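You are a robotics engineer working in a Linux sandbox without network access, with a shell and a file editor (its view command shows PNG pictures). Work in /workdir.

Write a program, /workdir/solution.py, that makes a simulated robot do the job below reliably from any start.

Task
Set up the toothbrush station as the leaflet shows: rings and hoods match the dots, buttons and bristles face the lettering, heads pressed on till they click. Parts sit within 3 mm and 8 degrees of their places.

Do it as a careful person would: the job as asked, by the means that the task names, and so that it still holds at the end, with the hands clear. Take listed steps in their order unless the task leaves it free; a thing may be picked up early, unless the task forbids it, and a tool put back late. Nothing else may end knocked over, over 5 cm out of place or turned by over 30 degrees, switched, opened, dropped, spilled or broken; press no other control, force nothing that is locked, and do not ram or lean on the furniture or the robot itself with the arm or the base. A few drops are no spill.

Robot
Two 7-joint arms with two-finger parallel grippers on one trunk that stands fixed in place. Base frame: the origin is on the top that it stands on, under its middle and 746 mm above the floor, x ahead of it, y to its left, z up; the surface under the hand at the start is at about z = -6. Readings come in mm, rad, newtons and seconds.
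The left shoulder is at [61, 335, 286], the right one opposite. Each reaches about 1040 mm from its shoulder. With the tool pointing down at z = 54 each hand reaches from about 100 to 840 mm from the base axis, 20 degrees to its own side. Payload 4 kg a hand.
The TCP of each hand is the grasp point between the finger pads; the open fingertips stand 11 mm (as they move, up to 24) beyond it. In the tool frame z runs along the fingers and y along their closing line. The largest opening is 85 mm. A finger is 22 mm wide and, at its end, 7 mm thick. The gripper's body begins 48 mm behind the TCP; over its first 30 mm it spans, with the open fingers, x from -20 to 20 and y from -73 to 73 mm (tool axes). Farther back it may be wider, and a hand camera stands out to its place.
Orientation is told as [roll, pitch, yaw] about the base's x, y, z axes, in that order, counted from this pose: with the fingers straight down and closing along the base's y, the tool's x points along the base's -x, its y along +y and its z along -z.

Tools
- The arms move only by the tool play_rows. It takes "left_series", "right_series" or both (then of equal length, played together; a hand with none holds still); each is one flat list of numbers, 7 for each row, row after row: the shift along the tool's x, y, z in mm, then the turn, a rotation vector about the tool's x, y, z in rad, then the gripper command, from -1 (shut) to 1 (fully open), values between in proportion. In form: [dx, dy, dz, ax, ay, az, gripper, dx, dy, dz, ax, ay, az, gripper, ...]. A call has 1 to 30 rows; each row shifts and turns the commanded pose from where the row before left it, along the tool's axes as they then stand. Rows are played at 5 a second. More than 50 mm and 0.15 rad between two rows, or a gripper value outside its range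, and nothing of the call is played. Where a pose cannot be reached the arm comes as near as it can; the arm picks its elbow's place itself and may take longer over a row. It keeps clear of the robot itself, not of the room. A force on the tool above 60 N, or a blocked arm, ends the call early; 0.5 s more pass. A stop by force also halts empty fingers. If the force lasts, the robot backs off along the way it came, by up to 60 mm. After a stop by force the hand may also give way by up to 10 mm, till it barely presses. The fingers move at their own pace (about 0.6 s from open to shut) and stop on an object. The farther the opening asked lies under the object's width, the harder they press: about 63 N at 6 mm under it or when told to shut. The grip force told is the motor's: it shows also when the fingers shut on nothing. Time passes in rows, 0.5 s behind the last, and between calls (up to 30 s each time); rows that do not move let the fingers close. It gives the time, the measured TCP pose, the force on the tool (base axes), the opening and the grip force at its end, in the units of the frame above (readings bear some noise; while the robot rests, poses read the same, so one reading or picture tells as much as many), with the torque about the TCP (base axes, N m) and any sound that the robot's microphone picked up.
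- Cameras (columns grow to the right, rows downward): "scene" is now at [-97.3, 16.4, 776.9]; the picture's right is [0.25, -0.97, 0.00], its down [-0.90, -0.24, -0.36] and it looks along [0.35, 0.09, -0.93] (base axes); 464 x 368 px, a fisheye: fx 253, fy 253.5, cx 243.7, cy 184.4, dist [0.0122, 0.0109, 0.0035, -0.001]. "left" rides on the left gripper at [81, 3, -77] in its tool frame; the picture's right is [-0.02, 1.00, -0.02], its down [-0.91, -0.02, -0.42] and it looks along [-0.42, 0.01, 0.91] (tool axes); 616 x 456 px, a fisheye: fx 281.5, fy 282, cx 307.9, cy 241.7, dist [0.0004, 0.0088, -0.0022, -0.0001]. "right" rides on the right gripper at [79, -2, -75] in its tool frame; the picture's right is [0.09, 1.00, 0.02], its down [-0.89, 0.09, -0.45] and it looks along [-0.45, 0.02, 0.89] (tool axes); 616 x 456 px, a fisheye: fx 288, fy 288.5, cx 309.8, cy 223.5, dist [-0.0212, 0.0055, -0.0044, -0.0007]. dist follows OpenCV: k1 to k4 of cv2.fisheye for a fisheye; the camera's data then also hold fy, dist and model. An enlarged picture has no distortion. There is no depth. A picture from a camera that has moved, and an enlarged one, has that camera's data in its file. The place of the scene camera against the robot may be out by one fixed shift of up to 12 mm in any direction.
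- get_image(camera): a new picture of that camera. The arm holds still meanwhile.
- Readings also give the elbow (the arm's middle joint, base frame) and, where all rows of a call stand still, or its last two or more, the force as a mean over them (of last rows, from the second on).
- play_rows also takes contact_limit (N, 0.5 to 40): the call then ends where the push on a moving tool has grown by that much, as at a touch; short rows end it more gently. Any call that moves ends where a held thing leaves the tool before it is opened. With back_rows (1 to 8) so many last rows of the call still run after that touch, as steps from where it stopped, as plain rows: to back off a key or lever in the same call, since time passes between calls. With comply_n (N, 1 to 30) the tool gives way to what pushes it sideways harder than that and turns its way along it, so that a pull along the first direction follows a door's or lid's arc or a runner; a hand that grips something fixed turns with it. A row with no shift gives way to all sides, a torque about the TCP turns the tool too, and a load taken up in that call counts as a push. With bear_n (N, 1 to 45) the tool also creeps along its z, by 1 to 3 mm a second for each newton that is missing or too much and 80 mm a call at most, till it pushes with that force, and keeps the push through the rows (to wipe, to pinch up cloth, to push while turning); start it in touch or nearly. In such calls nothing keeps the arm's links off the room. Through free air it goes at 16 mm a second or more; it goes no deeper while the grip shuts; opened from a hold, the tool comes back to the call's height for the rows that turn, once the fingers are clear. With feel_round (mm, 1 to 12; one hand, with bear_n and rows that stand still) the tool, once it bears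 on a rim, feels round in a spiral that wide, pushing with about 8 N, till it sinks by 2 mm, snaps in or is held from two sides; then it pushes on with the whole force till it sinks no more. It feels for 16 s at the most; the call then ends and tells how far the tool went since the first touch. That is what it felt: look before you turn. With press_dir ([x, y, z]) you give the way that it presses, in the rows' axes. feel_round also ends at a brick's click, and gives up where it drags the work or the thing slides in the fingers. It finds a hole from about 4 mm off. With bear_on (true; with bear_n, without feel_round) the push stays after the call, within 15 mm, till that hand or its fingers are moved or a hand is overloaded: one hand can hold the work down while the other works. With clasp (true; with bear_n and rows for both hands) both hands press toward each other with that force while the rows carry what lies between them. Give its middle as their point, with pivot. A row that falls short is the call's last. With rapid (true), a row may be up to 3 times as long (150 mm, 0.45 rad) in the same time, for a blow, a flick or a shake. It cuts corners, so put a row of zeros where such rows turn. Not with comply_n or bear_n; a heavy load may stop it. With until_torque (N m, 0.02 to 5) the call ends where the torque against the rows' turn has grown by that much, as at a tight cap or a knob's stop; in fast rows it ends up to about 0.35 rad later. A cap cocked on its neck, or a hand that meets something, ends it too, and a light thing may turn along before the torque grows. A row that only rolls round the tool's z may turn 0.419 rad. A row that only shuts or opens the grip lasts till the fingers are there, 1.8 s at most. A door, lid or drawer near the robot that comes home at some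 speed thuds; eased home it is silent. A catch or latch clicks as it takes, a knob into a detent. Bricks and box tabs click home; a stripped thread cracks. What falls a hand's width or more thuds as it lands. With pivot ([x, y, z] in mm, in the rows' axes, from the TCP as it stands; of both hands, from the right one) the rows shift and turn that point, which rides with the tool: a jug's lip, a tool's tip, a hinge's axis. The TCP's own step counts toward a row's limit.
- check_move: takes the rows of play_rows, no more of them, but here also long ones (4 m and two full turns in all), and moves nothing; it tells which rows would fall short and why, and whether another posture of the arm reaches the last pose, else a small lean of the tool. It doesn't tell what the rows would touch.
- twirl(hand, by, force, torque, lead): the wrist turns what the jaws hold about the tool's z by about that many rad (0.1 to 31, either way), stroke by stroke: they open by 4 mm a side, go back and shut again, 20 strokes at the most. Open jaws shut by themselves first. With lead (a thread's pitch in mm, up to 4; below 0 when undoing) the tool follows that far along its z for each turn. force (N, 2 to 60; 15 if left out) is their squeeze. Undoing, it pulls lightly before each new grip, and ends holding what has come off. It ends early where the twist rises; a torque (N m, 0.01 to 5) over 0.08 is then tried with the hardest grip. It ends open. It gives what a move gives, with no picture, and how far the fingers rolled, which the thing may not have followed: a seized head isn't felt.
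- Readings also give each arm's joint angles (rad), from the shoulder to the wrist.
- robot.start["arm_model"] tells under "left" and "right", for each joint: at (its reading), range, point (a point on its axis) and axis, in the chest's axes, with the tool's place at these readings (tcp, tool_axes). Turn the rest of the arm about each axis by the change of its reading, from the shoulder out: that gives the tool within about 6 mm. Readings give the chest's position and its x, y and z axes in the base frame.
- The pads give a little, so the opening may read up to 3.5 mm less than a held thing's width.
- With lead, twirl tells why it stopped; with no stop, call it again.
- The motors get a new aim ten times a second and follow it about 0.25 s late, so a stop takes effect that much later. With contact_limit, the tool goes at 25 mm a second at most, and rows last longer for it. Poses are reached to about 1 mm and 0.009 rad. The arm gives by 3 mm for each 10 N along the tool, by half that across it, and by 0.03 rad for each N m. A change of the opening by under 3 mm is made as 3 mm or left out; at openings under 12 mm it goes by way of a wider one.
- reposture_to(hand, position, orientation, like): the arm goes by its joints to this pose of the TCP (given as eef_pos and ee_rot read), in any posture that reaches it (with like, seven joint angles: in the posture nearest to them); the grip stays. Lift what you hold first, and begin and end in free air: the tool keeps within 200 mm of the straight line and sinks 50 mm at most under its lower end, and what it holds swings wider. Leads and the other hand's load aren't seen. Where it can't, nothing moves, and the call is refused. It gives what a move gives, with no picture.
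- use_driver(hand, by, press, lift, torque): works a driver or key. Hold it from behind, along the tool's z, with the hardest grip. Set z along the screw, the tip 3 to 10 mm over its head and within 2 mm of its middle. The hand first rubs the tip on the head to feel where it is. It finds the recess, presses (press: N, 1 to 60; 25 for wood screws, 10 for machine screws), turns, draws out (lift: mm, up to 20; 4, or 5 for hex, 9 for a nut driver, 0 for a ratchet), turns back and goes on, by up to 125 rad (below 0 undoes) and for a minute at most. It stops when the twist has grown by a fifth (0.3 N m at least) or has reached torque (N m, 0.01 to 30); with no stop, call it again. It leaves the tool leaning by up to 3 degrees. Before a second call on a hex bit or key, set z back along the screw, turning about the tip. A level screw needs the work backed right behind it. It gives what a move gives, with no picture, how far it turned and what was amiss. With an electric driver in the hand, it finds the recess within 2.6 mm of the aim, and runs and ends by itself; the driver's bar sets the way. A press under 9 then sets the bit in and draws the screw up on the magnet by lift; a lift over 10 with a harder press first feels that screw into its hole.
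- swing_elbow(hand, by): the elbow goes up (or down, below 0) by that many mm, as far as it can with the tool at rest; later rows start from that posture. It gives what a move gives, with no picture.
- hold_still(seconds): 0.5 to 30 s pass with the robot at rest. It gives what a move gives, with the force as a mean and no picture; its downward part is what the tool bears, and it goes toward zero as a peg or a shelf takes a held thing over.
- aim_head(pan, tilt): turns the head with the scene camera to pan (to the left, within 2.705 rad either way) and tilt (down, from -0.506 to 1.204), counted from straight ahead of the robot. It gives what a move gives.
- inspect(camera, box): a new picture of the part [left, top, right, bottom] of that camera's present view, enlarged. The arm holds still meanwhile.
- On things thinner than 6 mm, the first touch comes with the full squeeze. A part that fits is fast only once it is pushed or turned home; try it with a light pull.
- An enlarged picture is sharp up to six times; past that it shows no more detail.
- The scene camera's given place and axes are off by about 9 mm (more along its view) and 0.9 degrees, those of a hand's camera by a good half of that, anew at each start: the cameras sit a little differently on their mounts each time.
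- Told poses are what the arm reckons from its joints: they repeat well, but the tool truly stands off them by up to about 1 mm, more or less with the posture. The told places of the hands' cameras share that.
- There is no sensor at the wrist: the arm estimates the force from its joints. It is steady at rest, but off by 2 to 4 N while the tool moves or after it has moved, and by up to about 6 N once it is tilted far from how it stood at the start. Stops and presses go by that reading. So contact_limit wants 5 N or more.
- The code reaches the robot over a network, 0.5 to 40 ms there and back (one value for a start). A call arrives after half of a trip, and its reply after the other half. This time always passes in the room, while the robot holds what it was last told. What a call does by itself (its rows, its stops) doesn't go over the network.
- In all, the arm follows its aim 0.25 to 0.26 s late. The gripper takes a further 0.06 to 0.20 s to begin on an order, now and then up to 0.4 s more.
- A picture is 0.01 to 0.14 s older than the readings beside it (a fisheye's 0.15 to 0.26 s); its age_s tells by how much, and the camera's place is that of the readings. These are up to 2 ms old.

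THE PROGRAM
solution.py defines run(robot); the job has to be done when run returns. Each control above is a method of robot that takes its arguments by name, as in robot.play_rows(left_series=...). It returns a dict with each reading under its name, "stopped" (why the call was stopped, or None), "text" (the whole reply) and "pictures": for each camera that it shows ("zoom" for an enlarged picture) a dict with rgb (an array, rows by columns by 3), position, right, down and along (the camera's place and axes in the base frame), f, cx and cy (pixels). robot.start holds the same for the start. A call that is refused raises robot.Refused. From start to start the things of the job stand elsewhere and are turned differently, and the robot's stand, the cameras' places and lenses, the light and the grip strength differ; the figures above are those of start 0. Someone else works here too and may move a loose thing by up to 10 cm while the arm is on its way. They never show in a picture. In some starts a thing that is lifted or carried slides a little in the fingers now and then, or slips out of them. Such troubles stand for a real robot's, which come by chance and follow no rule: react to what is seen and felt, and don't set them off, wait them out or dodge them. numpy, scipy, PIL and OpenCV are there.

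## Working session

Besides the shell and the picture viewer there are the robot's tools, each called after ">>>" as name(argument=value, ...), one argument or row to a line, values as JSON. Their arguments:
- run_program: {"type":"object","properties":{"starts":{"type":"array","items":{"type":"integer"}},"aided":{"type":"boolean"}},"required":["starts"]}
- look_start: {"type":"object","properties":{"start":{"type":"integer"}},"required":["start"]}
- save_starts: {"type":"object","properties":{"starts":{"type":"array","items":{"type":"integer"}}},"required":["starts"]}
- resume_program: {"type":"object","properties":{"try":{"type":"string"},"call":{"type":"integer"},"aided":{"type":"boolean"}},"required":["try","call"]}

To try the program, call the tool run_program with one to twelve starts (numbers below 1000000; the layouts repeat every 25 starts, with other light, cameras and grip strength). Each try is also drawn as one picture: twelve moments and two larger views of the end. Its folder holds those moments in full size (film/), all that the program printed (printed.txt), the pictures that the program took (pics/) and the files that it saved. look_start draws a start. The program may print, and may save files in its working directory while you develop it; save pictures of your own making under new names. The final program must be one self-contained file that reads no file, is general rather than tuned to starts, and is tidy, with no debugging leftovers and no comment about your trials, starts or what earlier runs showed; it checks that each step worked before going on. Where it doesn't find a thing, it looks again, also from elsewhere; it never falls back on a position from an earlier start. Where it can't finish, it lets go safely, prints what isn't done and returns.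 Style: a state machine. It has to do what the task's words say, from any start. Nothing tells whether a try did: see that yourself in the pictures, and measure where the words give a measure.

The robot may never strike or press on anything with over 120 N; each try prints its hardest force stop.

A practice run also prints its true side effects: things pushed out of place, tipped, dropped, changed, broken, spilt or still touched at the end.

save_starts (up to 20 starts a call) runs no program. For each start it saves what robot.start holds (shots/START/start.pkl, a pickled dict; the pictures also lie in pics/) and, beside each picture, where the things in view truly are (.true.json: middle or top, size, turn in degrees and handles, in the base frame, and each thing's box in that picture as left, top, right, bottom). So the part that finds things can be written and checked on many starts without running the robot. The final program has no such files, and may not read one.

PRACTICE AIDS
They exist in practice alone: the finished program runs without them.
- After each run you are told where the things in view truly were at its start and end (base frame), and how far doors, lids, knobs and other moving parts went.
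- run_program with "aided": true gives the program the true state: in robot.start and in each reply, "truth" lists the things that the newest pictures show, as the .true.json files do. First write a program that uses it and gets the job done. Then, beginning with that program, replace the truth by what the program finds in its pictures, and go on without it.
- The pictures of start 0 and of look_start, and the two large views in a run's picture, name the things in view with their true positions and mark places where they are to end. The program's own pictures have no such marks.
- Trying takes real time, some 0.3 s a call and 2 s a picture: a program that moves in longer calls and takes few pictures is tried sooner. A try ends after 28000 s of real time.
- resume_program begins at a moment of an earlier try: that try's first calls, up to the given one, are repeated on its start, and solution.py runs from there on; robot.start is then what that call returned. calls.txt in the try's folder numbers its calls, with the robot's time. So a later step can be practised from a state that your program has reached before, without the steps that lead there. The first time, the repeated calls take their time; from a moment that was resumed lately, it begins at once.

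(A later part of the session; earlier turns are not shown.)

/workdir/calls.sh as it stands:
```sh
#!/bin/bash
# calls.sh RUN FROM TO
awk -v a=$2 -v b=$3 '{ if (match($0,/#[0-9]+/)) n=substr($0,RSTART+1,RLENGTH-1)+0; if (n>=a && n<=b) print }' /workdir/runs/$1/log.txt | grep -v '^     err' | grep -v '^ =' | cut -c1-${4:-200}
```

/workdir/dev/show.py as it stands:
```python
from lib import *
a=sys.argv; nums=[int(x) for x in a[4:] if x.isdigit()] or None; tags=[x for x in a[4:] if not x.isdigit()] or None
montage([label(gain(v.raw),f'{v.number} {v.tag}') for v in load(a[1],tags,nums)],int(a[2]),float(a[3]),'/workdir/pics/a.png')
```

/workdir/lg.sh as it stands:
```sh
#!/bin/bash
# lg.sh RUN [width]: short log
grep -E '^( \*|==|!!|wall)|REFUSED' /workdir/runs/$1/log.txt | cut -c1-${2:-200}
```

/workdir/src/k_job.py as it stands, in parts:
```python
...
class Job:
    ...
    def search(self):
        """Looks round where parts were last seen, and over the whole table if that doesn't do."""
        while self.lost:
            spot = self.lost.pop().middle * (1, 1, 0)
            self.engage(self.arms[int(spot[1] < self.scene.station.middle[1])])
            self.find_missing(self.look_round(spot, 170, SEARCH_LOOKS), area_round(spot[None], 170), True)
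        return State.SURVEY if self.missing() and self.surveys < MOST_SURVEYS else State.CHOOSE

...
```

```bash
cd /workdir && ./lg.sh 025_start30 170 | awk 'NR>112' | head -40; ./calls.sh 025_start26 630 660 190 | cut -c1-190 | grep -v look | head -70
```

```text
 * track red ring True [ 0.33  0.36 -0.27] -0.0° [0.96 0.64]  TRUTH-err [ 0.8  1.4 -0.6] 0.0° tilt 0
 * aim red ring foot [-0.75 -0.04  0.01] rot [-0.05 -1.09  0.  ] [0.93 0.6 ]  TRUTH-err [-0.5  0.2 -0.9] 0.0° tilt 0 goal [0.23 0.77 0.84]
 * insert red ring [-0.28 -0.31 -1.2 ] RELEASE clicks 0
 * track red ring True [-0.01  0.47 -0.08] 0.0° [0.93 0.86]  TRUTH-err [0.1 1.5 0.7] 0.0° tilt 0
 * inspect green ring OK [ 0.71 -0.32 -0.19] -0.0° lean 0.0° [0.93 0.93]  TRUTH-err [ 0.4  0.5 -0.3] 0.0° tilt 0
 * inspect yellow ring OK [ 0.13 -0.07 -0.18] -0.0° lean 0.0° [0.91 0.9 ]  TRUTH-err [-0.1 -0.  -0.2] -0.0° tilt 0
 * inspect red ring OK [0.39 0.05 0.13] 0.0° lean 0.0° [0.92 0.93]  TRUTH-err [0.3 0.3 0.1] 0.0° tilt 0
== #549 head  right cost 4.6 tilt 0.00 0.00 w 10.9 18 grasp [ 0.    0.   72.92] (396.6 -369.6 4.5 | -90.0° lean 0.0°) cpu 0.4
 * track head True [ 0.97  0.2  -0.05] -0.1° [0.74 0.69] 
 * track head True [ 0.03 -0.15 -0.1 ] -0.3° [0.83 0.76] 
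 * aim head foot [-0.64 -0.36 -0.01] rot [0.58 0.05 0.02] [0.87 0.93]  goal [-0.07  0.02  1.05]
 * insert head [-0.5  -0.27 12.32] AIM clicks 0
!! insert -> AIM #564 head []
 * aim head foot [-0.    0.13  0.06] rot [ 0.01  0.09 -0.02] [0.87 0.91]  goal [-1.12 -1.07  1.08]
 * insert head [ 0.05  0.08 11.43] AIM clicks 0
!! insert -> AIM #568 head []
 * aim head foot [ 0.05 -0.19  0.1 ] rot [ 0.08 -0.06  0.19] [0.87 0.91]  goal [-0.22 -2.46  1.09]
 * insert head [ 0.16 -0.14 11.43] AIM clicks 0
!! insert -> AIM #572 head []
 * aim head foot [0.04 0.35 0.04] rot [-0.09  0.11 -0.21] [0.87 0.88]  goal [-1.51 -1.22  1.07]
 * insert head [-0.14  0.28 11.11] AIM clicks 0
!! insert -> AIM #576 head []
 * aim head foot [ 0.11 -0.22  0.09] rot [ 0.17 -0.04 -0.06] [0.86 0.91]  goal [ 1.27 -1.18  1.1 ]
 * insert head [-0.25  0.35 10.08] AIM clicks 0
!! insert -> AIM #580 head []
 * aim head foot [-0.23 -0.15  0.03] rot [-0.01  0.04  0.23] [0.87 0.92]  goal [-3.74 -0.08  1.09]
 * insert head [-0.33 -0.1  30.67] CARRY clicks 0
!! EXC aim #586 Halted ['stops so far: 1, the hardest at 63 N', 'stopped in row 3 (right hand): the force on the tool passed its limit at 63 N (the readings are from afte
!! EXC aim #589 Halted ['heard: snap', 'stops so far: 2, the hardest at 65 N', 'stopped in row 4 (right hand): the force on the tool passed its limit at 65 N (the reading
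 * insert head [ 2.6  0.2 -6.7] RELEASE clicks 1
 * track head True [ 8.34 -5.73 -0.01] -2.7° [0.51 0.96] 
== #595 head  right cost 2.0 tilt 0.00 0.00 w 10.9 25 grasp [ 0.    0.   72.92] (391.8 -406.4 4.4 | -89.6° lean 0.0°) cpu 0.1
 * track head True [ 0.43  0.12 -0.03] -1.1° [0.84 0.74] 
 * track head True [ 0.53 -0.1  -0.12] 0.6° [0.83 0.8 ] 
 * aim head foot [ 0.22 -0.68  0.08] rot [ 0.4  -0.12 -0.19] [0.87 0.93]  goal [ 0.37 -1.75  1.06]
 * insert head [-0.38 -0.08 -9.19] AIM clicks 0
!! insert -> AIM #608 head []
 * aim head foot [-0.   0.1 -0. ] rot [ 0.25  0.1  -0.3 ] [0.84 0.94]  goal [-0.17 -2.54  1.07]
 * insert head [-0.65 -0.01 -9.6 ] AIM clicks 0
!! insert -> AIM #612 head []
   #630 1001.7 play 4  r [303.2, -185.3, 268.8] [0.007, 0.009, -0.176] F [0.9, 1.5, -1.9] Tz -0.13 o 12.0 73.9 q [0.4, -0.0, -0.1, 2.0, -0.0, 1.2, 2.5]  
 * aim head foot [ 0.08 -0.46 -0.01] rot [ 0.04 -0.01  0.  ] [0.9  0.81]  goal [ 2.26 -0.47  0.07]
>> INSERT #631
   #632 1002.8 play 1  r [304.3, -185.5, 268.4] [0.007, 0.009, -0.176] F [1.1, 1.5, -1.5] Tz -0.11 o 12.0 74.7 q [0.4, -0.0, -0.1, 2.0, -0.0, 1.2, 2.5]  
   #633 1005.0 play 11 {'contact_limit': 8} r [304.7, -185.2, 236.5] [0.007, 0.009, -0.176] F [2.4, 2.7, -0.4] Tz -0.01 o 12.0 74.9 q [0.4, 0.0, -0.1, 2.1, -0.0, 1.0, 2.4] stopped in row 8 (
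 * insert head [-0.02  0.38 12.51] AIM clicks 0
!! insert -> AIM #633 head []
>> AIM #633
   #634 1006.4 play 4  r [304.0, -185.5, 268.4] [0.007, 0.009, -0.176] F [1.5, 1.3, -2.3] Tz -0.16 o 12.0 74.8 q [0.4, -0.0, -0.1, 2.0, -0.0, 1.2, 2.5]  
 * aim head foot [0.04 0.14 0.  ] rot [-0.07 -0.03  0.11] [0.9  0.83]  goal [0.14 0.5  0.03]
>> INSERT #635
   #636 1007.5 play 1  r [302.4, -183.9, 269.1] [0.007, 0.009, -0.176] F [1.4, 1.2, -1.4] Tz -0.1 o 12.0 74.6 q [0.4, -0.0, -0.1, 2.0, -0.0, 1.2, 2.4]  
   #637 1009.8 play 11 {'contact_limit': 8} r [302.5, -183.6, 235.8] [0.007, 0.009, -0.176] F [1.2, 2.6, -2.9] Tz -0.02 o 12.0 74.9 q [0.4, 0.0, -0.1, 2.1, -0.0, 1.0, 2.4] stopped in row 9 (
 * insert head [-0.17  1.06 11.85] AIM clicks 0
!! insert -> AIM #637 head []
>> AIM #637
   #638 1011.2 play 4  r [301.7, -184.2, 268.1] [0.007, 0.009, -0.176] F [0.5, 1.5, -1.4] Tz -0.04 o 12.0 75.1 q [0.4, -0.0, -0.1, 2.0, -0.0, 1.2, 2.4]  
 * aim head foot [-0.    0.09  0.  ] rot [ 0.13  0.05 -0.29] [0.89 0.81]  goal [-4.16  1.25  0.02]
>> INSERT #639
   #640 1012.3 play 1  r [297.5, -183.2, 267.9] [0.007, 0.007, -0.176] F [1.3, 1.7, -0.6] Tz -0.03 o 12.0 74.2 q [0.4, -0.0, -0.1, 2.0, -0.0, 1.1, 2.4]  
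   #641 1013.9 play 11 {'contact_limit': 8} r [298.2, -183.3, 254.9] [0.011, 0.004, -0.176] F [1.3, 1.8, -0.5] Tz -0.03 o 12.0 75.3 q [0.4, -0.0, -0.1, 2.0, -0.0, 1.1, 2.4] stopped in row 5 
 * insert head [-0.06  0.88 30.96] AIM clicks 0
!! insert -> AIM #641 head []
>> AIM #641
   #642 1015.0 play 3  r [297.5, -183.6, 268.2] [0.011, 0.004, -0.176] F [1.3, 2.4, -1.7] Tz -0.01 o 12.0 74.7 q [0.4, -0.0, -0.1, 2.0, -0.0, 1.1, 2.4]  
 * aim head foot [-0.24 -0.29 -0.05] rot [-0.02  0.    0.21] [0.89 0.81]  goal [ 5.39 -0.91  0.08]
>> INSERT #643
   #644 1016.3 play 2  r [307.5, -186.0, 268.0] [0.011, 0.004, -0.178] F [0.1, 3.5, -1.2] Tz -0.04 o 12.0 74.8 q [0.4, 0.0, -0.1, 2.0, -0.0, 1.1, 2.5]  
   #645 1017.9 play 11 {'contact_limit': 8} r [307.6, -184.3, 254.3] [0.011, 0.004, -0.176] F [1.4, 2.1, 1.4] Tz -0.02 o 12.0 74.9 q [0.4, 0.0, -0.1, 2.0, -0.0, 1.1, 2.4] stopped in row 5 (r
 * insert head [-0.02  1.67 30.34] CARRY clicks 0
>> CARRY #645
   #646 1018.9 play 2  r [306.9, -185.9, 330.5] [0.009, 0.005, -0.176] F [1.2, 2.2, -0.9] Tz -0.06 o 12.0 74.8 q [0.4, -0.0, -0.1, 1.8, -0.0, 1.4, 2.5]  
   #647 1020.9 repo 0  r [381.2, -303.2, 330.2] [0.007, 0.005, -1.072] F [1.8, 2.9, -1.4] Tz -0.01 o 12.0 75.0 q [0.2, 0.0, 0.1, 1.8, -0.0, 1.4, 2.0]  
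   #648 1022.3 play 5  r [383.8, -302.5, 211.5] [0.007, 0.007, -1.072] F [0.3, 1.5, 1.8] Tz -0.04 o 12.0 74.9 q [0.1, 0.2, -0.0, 2.0, -0.0, 1.0, 2.0] stopped in row 5 (right hand): the force
!! EXC carry #648 Halted ['heard: snap', 'stops so far: 1, the hardest at 60 N', 'stopped in row 5 (right hand): the force on the tool passed its limit at 60 N (the readings are from after t
>> RECOVER #648
   #649 1023.1 play 1  r [383.8, -302.6, 211.5] [0.007, 0.007, -1.072] F [0.4, 1.6, 0.9] Tz -0.02 o 12.0 74.8 q [0.1, 0.2, -0.0, 2.0, -0.0, 1.0, 2.0]  ['stops so far: 1, the hardest at 60 N'
>> CARRY #649
   #650 1024.2 play 3  r [385.4, -302.7, 211.5] [0.01, 0.005, -1.072] F [-5.8, 2.8, 55.1] Tz 0.01 o 12.0 74.6 q [0.1, 0.2, -0.0, 2.0, -0.0, 1.0, 2.0]  ['stops so far: 1, the hardest at 60 N'
>> AIM #650
   #651 1025.0 play 6  r [386.1, -302.5, 211.4] [0.01, 0.005, -1.072] F [-0.8, 2.5, 2.9] Tz 0.07 o 12.0 75.2 q [0.1, 0.2, -0.0, 2.0, -0.0, 1.0, 2.0] stopped in row 2 (right hand): the force 
!! EXC aim #651 Halted ['stops so far: 2, the hardest at 85 N', 'stopped in row 2 (right hand): the force on the tool passed its limit at 85 N (the readings are from after the stop); the com
>> RECOVER #651
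   #652 1025.7 play 1  r [386.3, -302.5, 211.4] [0.01, 0.005, -1.072] F [-0.7, 2.3, 3.0] Tz 0.05 o 12.0 74.4 q [0.1, 0.2, -0.0, 2.0, -0.0, 1.0, 2.0]  ['stops so far: 2, the hardest at 85 N']
>> INSERT #652
   #653 1026.4 play 1  r [386.2, -302.5, 214.3] [0.01, 0.005, -1.072] F [1.5, 1.3, -0.9] Tz -0.13 o 12.0 74.5 q [0.1, 0.2, -0.0, 2.0, -0.0, 1.0, 2.0]  ['stops so far: 2, the hardest at 85 N'
   #654 1027.6 play 3 {'contact_limit': 8} r [386.5, -302.6, 211.4] [0.009, 0.005, -1.072] F [0.7, 2.2, -0.6] Tz 0.0 o 12.0 75.0 q [0.1, 0.2, -0.0, 2.0, -0.0, 1.0, 2.0] stopped in row 3 (rig
 * insert head [ 0.2 -0.1 -0. ] RELEASE clicks 1
>> RELEASE #654
   #655 1028.5 play 1  r [386.5, -302.6, 211.3] [0.009, 0.005, -1.072] F [1.0, 2.2, -0.9] Tz -0.01 o 18.3 0.0 q [0.1, 0.2, -0.0, 2.0, -0.0, 1.0, 2.0]  ['stops so far: 2, the hardest at 85 N'
   #656 1030.0 play 5  r [386.4, -302.3, 248.9] [0.009, 0.005, -1.072] F [1.3, 2.5, -0.3] Tz -0.09 o 18.3 0.0 q [0.0, 0.1, -0.0, 1.9, -0.0, 1.1, 2.0]  ['stops so far: 2, the hardest at 85 N'
>> VERIFY #656
 * track head True [-0.48  0.59 -0.02] -1.6° [0.91 0.89] 
>> CHOOSE #657
== #657 head  right cost 4.3 tilt 0.50 0.50 w 11.6 26 grasp [ 0.   -6.38 75.04] (385.6 -300.7 135.0 | -151.5° lean 0.2°) cpu 0.2
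>> APPROACH #657
   #658 1031.3 play 2  r [386.6, -302.1, 330.8] [0.012, 0.005, -1.072] F [0.3, 2.6, -1.1] Tz -0.15 o 26.5 0.2 q [0.0, 0.0, -0.0, 1.7, -0.0, 1.3, 2.0]  ['stops so far: 2, the hardest at 85 N'
   #659 1043.0 repo 0  r [382.0, -295.1, 329.9] [0.0, 0.503, 2.072] F [0.3, 3.0, -1.2] Tz -0.17 o 26.5 0.0 q [0.4, 0.0, -0.2, 1.9, 0.5, 1.3, -1.8]  ['stops so far: 2, the hardest at 85 N']
   #660 1044.3 play 4  r [381.4, -294.9, 258.7] [0.001, 0.503, 2.072] F [2.2, 2.9, 1.5] Tz -0.27 o 26.5 0.0 q [0.4, 0.1, -0.2, 2.1, 0.6, 1.1, -2.0]  ['stops so far: 2, the hardest at 85 N']
```

```bash
cd /workdir && ./calls.sh 025_start30 301 309 190; cd dev; python show.py 025_start30 3 0.5 306 308 490 494 498 502
```

```text
   look #301 INSPECT
 * inspect handle OK [-0.23 -0.11  1.02] 0.9° lean 0.8° [0.81 0.92]  TRUTH-err [ 0.3 -0.5  0.8] 1.4° tilt 0
 * inspect handle OK [ 0.58 -0.63  1.07] 1.2° lean 0.8° [0.8  0.94]  TRUTH-err [0.3 0.2 0.9] 2.6° tilt 0
 * inspect handle OK [0.65 0.17 1.11] 0.8° lean 0.7° [0.78 0.91]  TRUTH-err [0.4 0.2 0.9] 0.2° tilt 0
 * inspect handle OK [ 1.23 -0.07  0.96] 2.1° lean 0.8° [0.74 0.92]  TRUTH-err [1.1 0.2 0.8] 3.5° tilt 0
>> CHOOSE #301
== #301 blue ring  right cost 7.5 tilt 0.00 0.00 w 20.3 34 grasp [ 0.    0.   26.16] (377.8 -226.6 4.5 | 0.0° lean 0.0°) cpu 1.3
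>> APPROACH #301
   #302 532.8 play 1  l [237.5, 67.6, 330.8] [-0.002, -0.202, -0.361] F [-0.8, 0.3, -0.4] Tz -0.09 o 84.8 0.0 q [1.1, -0.1, -0.0, 1.9, 0.1, 1.2, 2.4]  
   #303 539.1 repo 0  l [259.7, 419.5, 350.7] [0.0, 0.002, 3.14] F [-0.3, 0.3, -1.7] Tz -0.03 o 84.8 0.0 q [-0.4, -0.2, 0.0, 1.9, 0.0, 1.5, 0.4]  
   #304 543.1 repo 0  r [378.0, -226.0, 349.6] [-0.002, 0.0, 2.62] F [-0.1, -0.5, 0.3] Tz -0.16 o 85.2 0.0 q [0.3, 0.1, 0.0, 1.7, -0.0, 1.4, -0.8]  
   #305 544.9 play 6  r [377.8, -226.3, 199.5] [0.0, -0.004, 2.62] F [-2.2, 0.8, 0.7] Tz -0.22 o 34.5 0.1 q [0.3, 0.2, -0.0, 2.0, -0.0, 0.9, -0.8]  
   look #306 APPROACH ring
 * track blue ring True [ 0.35  0.08 -0.02] 0.0° [0.84 0.75]  TRUTH-err [1.2 0.5 0.7] 0.0° tilt 0
   #307 547.5 play 10  r [377.7, -226.6, 43.5] [0.0, -0.004, 2.62] F [1.4, -0.1, -0.2] Tz -0.01 o 34.5 0.1 q [0.3, 0.5, 0.0, 2.2, -0.0, 0.4, -0.8]  
   look #308 APPROACH ring
 * track blue ring False [0. 0. 0.] 0.0° [0. 0.]  TRUTH-err [1.2 0.5 0.7] 0.0° tilt 0
!! approach -> SEARCH #308 blue ring ['blue ring']
>> SEARCH #308
   #309 549.4 play 6  r [376.8, -226.8, 329.7] [-0.002, 0.0, 2.619] F [0.0, -0.6, -0.5] Tz -0.12 o 34.5 0.0 q [0.3, 0.1, 0.0, 1.7, -0.0, 1.4, -0.8]  
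```

View /workdir/pics/a.png

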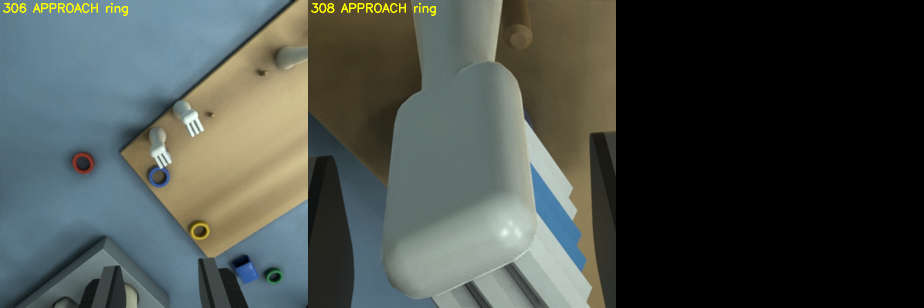

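```bash
cd /workdir && for r in runs/0{16,17,18,19,20,21,22,23,24,25}_*; do grep -H -E 'left the tool|thud' $r/log.txt | grep -v EXC | cut -c1-200; done; echo; for r in runs/025_*; do echo $r; grep ' \* aim' $r/log.txt | python3 -c "
import sys,re
for l in sys.stdin:
    m=re.search(r'aim (.*) foot \[(.*?)\] rot \[(.*?)\]',l); f=[float(x) for x in m[2].split()]; r=[float(x) for x in m[3].split()]
    if max(map(abs,f))>2 or max(map(abs,r))>2.5: print('   ',l.strip()[:150])
"; done
```

```text
runs/025_start29/log.txt:   #393 644.2 play 6  r [441.0, -200.0, 122.9] [-0.002, -0.003, -3.14] F [-0.9, -0.1, 0.8] Tz 0.14 o 0.0 55.0 q [0.0, 0.5, -0.4, 1.9, 0.3, 0.8, -0.6] stopped in row 4 (right h
runs/025_start29/log.txt:   #475 760.6 play 11  r [242.0, -86.2, 365.8] [0.0, -0.201, 0.36] F [-1.7, 1.6, -1.6] Tz 0.14 o 85.3 0.1 q [1.0, -0.1, -0.1, 1.8, 0.1, 1.3, 2.4]  ['heard: thud']
runs/025_start29/log.txt:   #618 961.1 play 5  r [341.6, -50.4, 255.2] [-0.005, 0.011, 0.186] F [-0.6, 1.3, -2.2] Tz 0.06 o 0.0 55.3 q [0.8, 0.3, -0.0, 1.7, -0.0, 1.2, 2.6] stopped in row 4 (right han
runs/025_start30/log.txt:   #593 1022.5 play 1  r [447.4, -142.0, 163.2] [-0.045, 0.02, 2.614] F [-0.2, -2.3, 1.5] Tz -0.02 o 17.5 0.1 q [0.4, 0.4, -0.0, 1.8, -0.0, 0.8, -1.0]  ['heard: thud', 'stops 
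runs/025_start30/log.txt:   #1147 1872.7 play 16  l [309.4, 373.6, 296.7] [-0.003, 0.101, 0.539] F [-1.6, 0.5, 0.1] Tz 0.17 o 85.2 0.0 q [0.2, -0.1, 0.4, 1.9, -0.0, 1.3, 2.8]  ['heard: thud, thud', 's

runs/025_start25
    * aim handle foot [-0.29  0.67  3.17] rot [-0.3   0.29 -0.  ] [0.82 0.84]  TRUTH-err [ 0.   0.6 -0.1] -0.1° tilt 0 goal [0.41 0.43 0.05]
runs/025_start26
    * aim green ring foot [-1.16 -0.14  2.04] rot [-0.04  2.68  0.12] [0.81 0.79]  TRUTH-err [-0.6 -2.3 -1.2] 0.0° tilt 0 goal [ 0.3  -1.05  0.11]
    * aim head foot [-1.16  0.1   2.94] rot [-0.02 -0.99 -0.07] [0.87 0.89]  goal [0.4  0.82 0.01]
runs/025_start27
    * aim handle foot [ 1.03 -0.08  2.74] rot [0.24 2.08 0.01] [0.69 0.57]  TRUTH-err [-0.3 -3.6 -9. ] 10.4° tilt 1 goal [ 0.05  0.55 -0.09]
    * aim handle foot [-11.37   1.15  -0.9 ] rot [-0.74 -5.88  0.06] [0.72 0.78]  TRUTH-err [-2.  -6.1 -7.1] 9.2° tilt 8 goal [-0.07 -0.92 -0.05]
    * aim handle foot [-2.17  0.41  0.02] rot [-0.48 -1.38  0.  ] [0.8  0.67]  TRUTH-err [-0.4  1.2 -1.5] 8.1° tilt 2 goal [130.8  240.02 -11.63]
    * aim handle foot [-2.63  1.02 -0.06] rot [-0.67 -1.22  0.  ] [0.84 0.75]  TRUTH-err [ 0.2  1.  -1.3] 7.3° tilt 2 goal [-0.2  -2.91 -0.05]
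    * aim head foot [ 0.56 -0.51  2.89] rot [-0.33  0.37  1.04] [0.91 0.83]  goal [0. 0. 0.]
runs/025_start29
    * aim handle foot [-1.76 -0.18  5.5 ] rot [0.16 0.48 0.  ] [0.89 0.83]  TRUTH-err [ 0.2  1.  -2.4] 1.5° tilt 0 goal [ 0.3   0.43 -0.03]
runs/025_start30
    * aim handle foot [-0.88 -0.61  2.91] rot [ 0.12  0.43 -0.  ] [0.88 0.73]  TRUTH-err [ 0.2  0.2 -1. ] 1.6° tilt 0 goal [ 0.14 -0.36  0.02]
    * aim green ring foot [-2.13 -0.79  2.71] rot [ 0.26 -0.97  0.1 ] [0.86 0.8 ]  TRUTH-err [ 0.6  1.6 -1.6] 0.0° tilt 0 goal [ 0.24 -1.21  0.87]
    * aim head foot [-0.63  0.04  2.99] rot [-0.29  0.86 -0.25] [0.87 0.87]  goal [  87.76 -159.62 -141.29]
runs/025_start31
    * aim handle foot [-4.49  0.34  1.66] rot [-0.08 -1.32  0.62] [0.73 0.79]  TRUTH-err [ 0.1 -2.  -4.8] 0.2° tilt 1 goal [ 0.78 -1.36  0.33]
    * aim handle foot [-3.31  2.66 -0.12] rot [-0.79 -0.26  1.84] [0.79 0.8 ]  TRUTH-err [ 0.6  0.6 -0. ] -13.4° tilt 2 goal [-0.11  0.63 -0.09]
```

```bash
cd /workdir && ./calls.sh 025_start29 380 396 200 | grep -v look; ./calls.sh 025_start29 604 620 200 | grep -v look; tail -n 5 runs/025_start29/printed.txt; ls runs/025_start29 | grep -v -E '^(v|job)[0-9]'
```

```text
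   #381 627.6 play 2  r [312.3, -268.8, 330.3] [-0.004, 0.421, -2.939] F [-0.8, -0.7, 0.4] Tz 0.22 o 85.3 0.0 q [0.3, -0.4, 0.0, 2.2, 0.0, 1.0, -0.1]  
   #382 631.1 play 15  r [332.0, -309.6, 286.7] [0.0, 0.099, 1.941] F [-0.9, 0.1, -2.1] Tz 0.15 o 85.3 0.0 q [-0.1, -0.1, -0.3, 2.0, 0.1, 1.2, -1.4]  
>> CHOOSE #383
== #383 head DETOUR !! right cost 1.5 tilt 0.00 0.00 w 11.0 25 grasp [ 0.    0.   73.38] (390.8 -269.9 4.0 | -95.9° lean 0.0°) cpu 0.3
>> APPROACH #383
   #384 634.8 play 12  r [390.5, -270.0, 111.1] [0.0, 0.003, 3.037] F [-2.2, 0.4, -1.7] Tz 0.23 o 24.8 0.0 q [-0.1, 0.4, -0.4, 2.1, 0.3, 0.6, -0.6]  
 * track head True [-0.59  0.16 -0.  ] -1.1° [0.84 0.62] 
   #386 636.0 play 3  r [390.0, -270.0, 109.1] [0.0, -0.002, 3.021] F [-0.1, -0.4, -0.2] Tz 0.21 o 24.8 0.1 q [-0.1, 0.4, -0.4, 2.1, 0.3, 0.6, -0.6]  
 * track head True [ 0.09 -0.37 -0.06] -0.2° [0.86 0.84] 
>> GRASP #387
   #388 636.8 play 1  r [390.1, -270.0, 109.3] [0.0, -0.002, 3.021] F [0.0, -0.4, -0.3] Tz 0.22 o 24.8 0.1 q [-0.1, 0.4, -0.4, 2.1, 0.3, 0.6, -0.6]  
   #389 638.7 play 7 {'contact_limit': 8} r [390.5, -270.2, 77.4] [0.0, -0.002, 3.021] F [-1.0, -0.2, 1.1] Tz 0.19 o 24.8 0.1 q [-0.1, 0.5, -0.3, 2.2, 0.3, 0.5, -0.6]  
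   #390 639.8 play 1  r [390.5, -270.2, 77.4] [0.0, -0.002, 3.012] F [-1.9, -0.6, -0.8] Tz 0.21 o 11.2 68.4 q [-0.1, 0.5, -0.3, 2.2, 0.3, 0.5, -0.6]  
>> LIFT #390
   #391 641.1 play 4  r [390.3, -270.1, 107.7] [0.0, -0.002, 3.012] F [-2.1, -1.5, 0.2] Tz 0.2 o 11.2 68.7 q [-0.1, 0.4, -0.4, 2.1, 0.3, 0.6, -0.6]  
>> CARRY #391
   #392 643.1 play 7  r [441.7, -200.3, 173.4] [-0.002, -0.002, -3.14] F [-1.1, -2.2, 0.5] Tz 0.07 o 11.2 68.3 q [-0.0, 0.4, -0.5, 1.8, 0.2, 0.9, -0.6]  
>> AIM #392
   #393 644.2 play 6  r [441.0, -200.0, 122.9] [-0.002, -0.003, -3.14] F [-0.9, -0.1, 0.8] Tz 0.14 o 0.0 55.0 q [0.0, 0.5, -0.4, 1.9, 0.3, 0.8, -0.6] stopped in row 4 (right hand): the held thing left
!! EXC aim #393 Halted ['stopped in row 4 (right hand): the held thing left the tool; the commanded pose is now the measured one']
>> RECOVER #393
   #394 644.9 play 1  r [441.0, -200.0, 122.9] [-0.002, -0.002, -3.14] F [-1.4, -0.1, 0.9] Tz 0.14 o 0.0 55.7 q [0.0, 0.5, -0.4, 1.9, 0.3, 0.8, -0.6]  
>> RELEASE #394
   #395 645.8 play 1  r [441.0, -200.0, 122.9] [-0.002, -0.002, -3.14] F [-1.4, -0.1, 0.8] Tz 0.14 o 18.0 0.1 q [0.0, 0.5, -0.4, 1.9, 0.3, 0.8, -0.6]  
   #396 647.3 play 5  r [441.2, -200.1, 159.9] [-0.002, -0.002, -3.14] F [-1.3, 1.4, -0.7] Tz 0.19 o 18.0 0.0 q [-0.0, 0.4, -0.5, 1.9, 0.2, 0.9, -0.6]  
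>> VERIFY #396
   #604 943.0 repo 0  r [340.1, -49.8, 329.7] [0.002, 0.0, 0.188] F [1.0, -1.6, -1.7] Tz 0.08 o 11.2 69.1 q [0.8, 0.2, 0.0, 1.5, -0.0, 1.4, 2.6]  
   #605 944.1 play 3  r [340.3, -50.2, 305.7] [0.002, 0.002, 0.187] F [-0.5, -0.6, 0.4] Tz 0.2 o 11.2 68.2 q [0.8, 0.2, 0.0, 1.6, -0.0, 1.3, 2.6]  
>> AIM #605
   #606 945.6 play 5  r [340.3, -50.2, 253.0] [0.002, 0.002, 0.187] F [-1.4, -0.8, -1.9] Tz 0.08 o 11.2 68.8 q [0.8, 0.3, -0.0, 1.7, 0.0, 1.1, 2.5]  
 * aim head foot [-0.37 -0.14  0.03] rot [-0.   -0.32  0.15] [0.93 0.84]  goal [4.57 1.37 1.3 ]
>> INSERT #607
   #608 946.7 play 1  r [344.9, -49.0, 253.0] [0.0, 0.002, 0.187] F [-0.5, 0.6, -0.7] Tz 0.11 o 11.2 68.9 q [0.8, 0.3, -0.0, 1.7, 0.0, 1.2, 2.6]  
   #609 949.4 play 11 {'contact_limit': 8} r [344.9, -48.3, 202.8] [0.0, 0.002, 0.187] F [-0.7, -0.5, 0.8] Tz 0.12 o 11.2 68.5 q [0.8, 0.3, 0.0, 1.8, -0.0, 1.0, 2.6]  
 * insert head [-0.21  0.46 -8.64] AIM clicks 0
!! insert -> AIM #609 head []
>> AIM #609
   #610 950.9 play 5  r [344.7, -48.8, 254.9] [0.002, 0.0, 0.187] F [-0.3, -1.1, -0.9] Tz 0.28 o 11.2 69.0 q [0.8, 0.3, 0.0, 1.7, -0.0, 1.2, 2.6]  
 * aim head foot [ 0.32 -0.    0.03] rot [-0.22  0.08 -0.27] [0.92 0.72]  goal [1.54 0.79 1.26]
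>> INSERT #611
   #612 952.0 play 1  r [341.9, -49.1, 254.6] [0.0, 0.002, 0.187] F [-1.1, 0.8, -2.0] Tz 0.27 o 11.2 69.2 q [0.8, 0.3, 0.0, 1.7, -0.0, 1.2, 2.6]  
   #613 954.7 play 11 {'contact_limit': 8} r [342.0, -49.2, 202.6] [0.002, 0.002, 0.187] F [-2.0, -1.1, -1.5] Tz 0.11 o 11.2 68.8 q [0.8, 0.3, -0.0, 1.8, 0.0, 1.0, 2.5]  
 * insert head [-0.24 -0.18 -8.83] AIM clicks 0
!! insert -> AIM #613 head []
>> AIM #613
   #614 956.2 play 5  r [341.1, -49.5, 254.9] [0.002, 0.002, 0.187] F [-0.7, -0.1, -2.2] Tz 0.1 o 11.2 68.3 q [0.8, 0.3, -0.0, 1.7, 0.0, 1.2, 2.5]  
 * aim head foot [-0.33  0.1  -0.03] rot [-0.04 -0.21 -0.03] [0.92 0.72]  goal [1.51 0.72 1.28]
>> INSERT #615
   #616 957.3 play 1  r [341.2, -49.4, 254.7] [-0.007, 0.012, 0.187] F [-0.6, -0.5, -1.9] Tz 0.15 o 11.2 68.3 q [0.8, 0.3, -0.0, 1.7, 0.0, 1.2, 2.5]  
   #617 960.0 play 11 {'contact_limit': 8} r [341.3, -49.5, 202.8] [-0.007, 0.012, 0.187] F [-0.9, -1.2, 1.0] Tz 0.16 o 11.2 68.9 q [0.8, 0.3, 0.0, 1.8, -0.0, 1.0, 2.6]  
 * insert head [-0.86 -0.35 -8.62] AIM clicks 0
!! insert -> AIM #617 head []
>> AIM #617
   #618 961.1 play 5  r [341.6, -50.4, 255.2] [-0.005, 0.011, 0.186] F [-0.6, 1.3, -2.2] Tz 0.06 o 0.0 55.3 q [0.8, 0.3, -0.0, 1.7, -0.0, 1.2, 2.6] stopped in row 4 (right hand): the held thing left t
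!! EXC aim #618 Halted ['heard: thud', 'stopped in row 4 (right hand): the held thing left the tool; the commanded pose is now the measured one']
>> RECOVER #618
   #619 961.8 play 1  r [341.7, -50.2, 255.1] [-0.005, 0.011, 0.186] F [-0.7, 1.2, -2.0] Tz 0.06 o 0.0 55.4 q [0.8, 0.3, -0.0, 1.7, -0.0, 1.2, 2.6]  
>> RELEASE #619
   #620 962.8 play 1  r [341.7, -50.2, 255.0] [-0.005, 0.011, 0.186] F [-0.7, 1.2, -2.0] Tz 0.07 o 18.0 0.0 q [0.8, 0.3, -0.0, 1.7, -0.0, 1.2, 2.6]  
Not in place: red ring, head, head, head, green hood, yellow hood, red hood
calls.txt
film
film.png
log.txt
pics
printed.txt
solution.py
```

```bash
cd /workdir && ./calls.sh 025_start29 440 476 170 | grep -v look | tail -n 52; cd dev; python show.py 025_start29 4 0.45 $(seq 440 474)
```

```text
   #444 724.8 play 5  r [349.9, -96.7, 247.2] [-0.012, -0.007, -2.953] F [-2.4, -0.8, 0.2] Tz 0.03 o 17.6 0.2 q [0.5, 0.2, -0.2, 1.8, 0.0, 1.1, -0.5]  
>> VERIFY #444
 * track head True [ 0.19  0.05 -0.09] 1.7° [0.87 0.96] 
>> CHOOSE #445
== #445 head  right cost 5.9 tilt 0.00 0.00 w 14.8 29 grasp [ 0.   -4.05 73.36] (413.7 -315.7 4.2 | -67.7° lean 0.0°) cpu 0.2
>> APPROACH #445
   #446 729.2 play 18  r [409.2, -317.0, 124.1] [0.0, 0.002, -1.183] F [0.3, -0.2, -1.9] Tz 0.15 o 28.8 0.0 q [-0.3, 0.4, -0.4, 2.1, 0.3, 0.7, 1.7]  
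 * track head True [ 0.01 -0.19 -0.  ] 1.1° [0.78 0.53] 
   #448 730.5 play 3  r [409.3, -317.4, 109.8] [0.002, 0.002, -1.166] F [-1.4, 0.0, -1.4] Tz 0.2 o 28.8 0.0 q [-0.3, 0.4, -0.4, 2.1, 0.3, 0.7, 1.7]  
 * track head True [-0.21  0.19 -0.05] -1.5° [0.81 0.74] 
>> GRASP #449
   #450 731.3 play 1  r [409.3, -317.4, 109.8] [0.002, 0.002, -1.191] F [-0.9, -0.1, -0.4] Tz 0.23 o 28.8 0.0 q [-0.3, 0.4, -0.4, 2.1, 0.3, 0.7, 1.6]  
   #451 733.2 play 7 {'contact_limit': 8} r [408.8, -317.4, 77.6] [0.0, 0.002, -1.191] F [0.2, -0.2, -1.2] Tz 0.12 o 28.8 0.1 q [-0.2, 0.5, -0.4, 2.1, 0.3, 0.5, 1.6]  
   #452 734.3 play 1  r [409.0, -317.4, 77.5] [0.005, -0.002, -1.191] F [0.6, -0.8, -1.7] Tz 0.12 o 15.1 68.3 q [-0.2, 0.5, -0.4, 2.1, 0.3, 0.5, 1.6]  
>> LIFT #452
   #453 735.6 play 4  r [408.1, -317.3, 107.4] [0.007, 0.0, -1.191] F [0.5, -0.2, -0.7] Tz 0.13 o 15.1 68.8 q [-0.3, 0.4, -0.4, 2.1, 0.3, 0.6, 1.6]  
>> CARRY #453
   #454 738.6 play 12  r [335.8, -50.9, 307.8] [0.002, 0.004, -1.384] F [-1.3, 0.1, -1.0] Tz 0.35 o 15.1 68.8 q [0.3, 0.3, -0.6, 1.6, 0.2, 1.3, 0.8]  
>> AIM #454
   #455 740.1 play 5  r [335.8, -50.7, 254.2] [0.002, 0.004, -1.384] F [0.3, 0.5, -0.3] Tz 0.25 o 15.1 69.0 q [0.3, 0.3, -0.6, 1.7, 0.2, 1.2, 0.8]  
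 * aim head foot [-0.65 -0.13  0.09] rot [ 0.45 -0.56  0.71] [0.81 0.92]  goal [0.51 0.76 1.22]
>> INSERT #456
   #457 741.2 play 1  r [335.9, -50.8, 254.3] [0.004, 0.012, -1.375] F [0.6, 0.8, 0.3] Tz 0.2 o 15.1 68.3 q [0.3, 0.3, -0.6, 1.7, 0.2, 1.2, 0.8]  
   #458 743.8 play 11 {'contact_limit': 8} r [336.1, -49.6, 216.8] [0.007, 0.011, -1.375] F [-1.4, -2.3, -2.0] Tz 0.21 o 15.1 68.8 q [0.3, 0.4, -0.6, 1.8, 0.2, 1.0, 0.7] 
 * insert head [-0.63  0.76  5.16] PRESS clicks 0
>> PRESS #458
   #459 744.5 play 1  r [336.5, -49.5, 215.3] [0.009, 0.011, -1.375] F [-1.9, -1.0, 0.0] Tz 0.2 o 15.1 68.5 q [0.3, 0.4, -0.6, 1.8, 0.2, 1.0, 0.7]  
   #460 745.2 play 1  r [336.6, -49.4, 215.3] [0.009, 0.011, -1.375] F [-2.2, -1.2, 3.1] Tz 0.2 o 15.1 68.6 q [0.3, 0.4, -0.6, 1.8, 0.2, 1.0, 0.7]  
   #461 745.9 play 1  r [337.0, -49.1, 215.2] [0.01, 0.011, -1.375] F [-2.5, -1.7, 7.2] Tz 0.2 o 15.1 67.9 q [0.3, 0.4, -0.6, 1.8, 0.2, 1.0, 0.7]  
   #462 746.6 play 1  r [337.3, -49.1, 215.1] [0.012, 0.011, -1.375] F [-2.4, -0.9, 12.2] Tz 0.16 o 15.1 68.8 q [0.3, 0.4, -0.6, 1.8, 0.2, 1.0, 0.7]  
   #463 747.4 play 1  r [336.7, -49.5, 213.2] [0.014, 0.011, -1.375] F [0.4, -1.2, 13.1] Tz 0.22 o 15.1 68.7 q [0.3, 0.4, -0.6, 1.8, 0.2, 1.0, 0.7]  
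   #464 748.1 play 1  r [337.1, -48.9, 210.7] [0.012, 0.01, -1.375] F [-0.4, -1.1, 12.4] Tz 0.16 o 15.1 69.0 q [0.3, 0.4, -0.6, 1.8, 0.2, 1.0, 0.7]  ['heard: snap']
   #465 748.8 play 1  r [336.6, -50.1, 210.8] [0.009, 0.01, -1.375] F [0.5, 0.3, 1.1] Tz 0.15 o 15.1 68.7 q [0.3, 0.4, -0.6, 1.8, 0.2, 1.0, 0.7]  
 * press head [-0.13  0.26 -0.84] RELEASE clicks 1
>> RELEASE #465
   #466 749.7 play 1  r [336.5, -50.3, 210.7] [0.007, 0.01, -1.375] F [0.0, 0.6, 0.4] Tz 0.13 o 21.2 0.0 q [0.3, 0.4, -0.6, 1.8, 0.2, 1.0, 0.7]  
   #467 751.2 play 5  r [335.7, -50.4, 246.7] [0.009, 0.012, -1.375] F [-1.6, -0.3, -1.6] Tz 0.13 o 21.6 0.1 q [0.3, 0.3, -0.6, 1.8, 0.2, 1.1, 0.8]  
>> VERIFY #467
 * track head False [0. 0. 0.] 0.0° [0.35 0.75] 
!! verify -> INSPECT #468 head []
>> INSPECT #468
   #469 752.2 play 2  r [336.6, -49.9, 329.9] [0.011, 0.012, -1.375] F [-1.0, -0.8, -2.5] Tz 0.0 o 21.6 0.1 q [0.3, 0.2, -0.6, 1.6, 0.1, 1.4, 0.8]  
   #470 753.5 play 1  r [336.4, -50.2, 366.1] [0.011, 0.005, -1.368] F [-0.1, 0.0, -2.1] Tz 0.19 o 85.3 0.1 q [0.3, 0.2, -0.6, 1.4, 0.1, 1.5, 0.8]  
   #471 756.2 repo 0  r [270.7, -1.5, 366.1] [0.0, -0.199, -0.539] F [0.2, 0.7, -1.8] Tz 0.17 o 85.3 0.0 q [1.1, 0.2, -0.0, 1.5, 0.2, 1.5, 1.4]  
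   #472 757.1 play 2  r [270.7, -1.5, 366.0] [-0.002, -0.199, -0.539] F [0.2, 0.6, -1.7] Tz 0.2 o 85.3 0.1 q [1.1, 0.2, -0.0, 1.5, 0.2, 1.5, 1.4]  
   #474 757.9 play 1  r [270.7, -1.5, 329.9] [-0.002, -0.199, -0.539] F [-1.1, 0.7, -2.5] Tz 0.22 o 85.3 0.1 q [1.1, 0.2, -0.1, 1.6, 0.2, 1.4, 1.4]  
   #475 760.6 play 11  r [242.0, -86.2, 365.8] [0.0, -0.201, 0.36] F [-1.7, 1.6, -1.6] Tz 0.14 o 85.3 0.1 q [1.0, -0.1, -0.1, 1.8, 0.1, 1.3, 2.4]  ['heard: thud']
 * inspect head OK [-0.07  1.05  0.29] 0.1° lean 0.4° [0.9  0.92] 
 * inspect head BAD !! [ 3.44  3.21 21.62] 1.6° lean 1.0° [0.22 0.48] 
>> CHOOSE #476
== #476 head  right cost 1.9 tilt 0.02 0.00 w 11.0 25 grasp [-0.    0.   73.38] (343.5 -46.8 158.6 | -77.8° lean 1.0°) cpu 0.2
>> APPROACH #476
```

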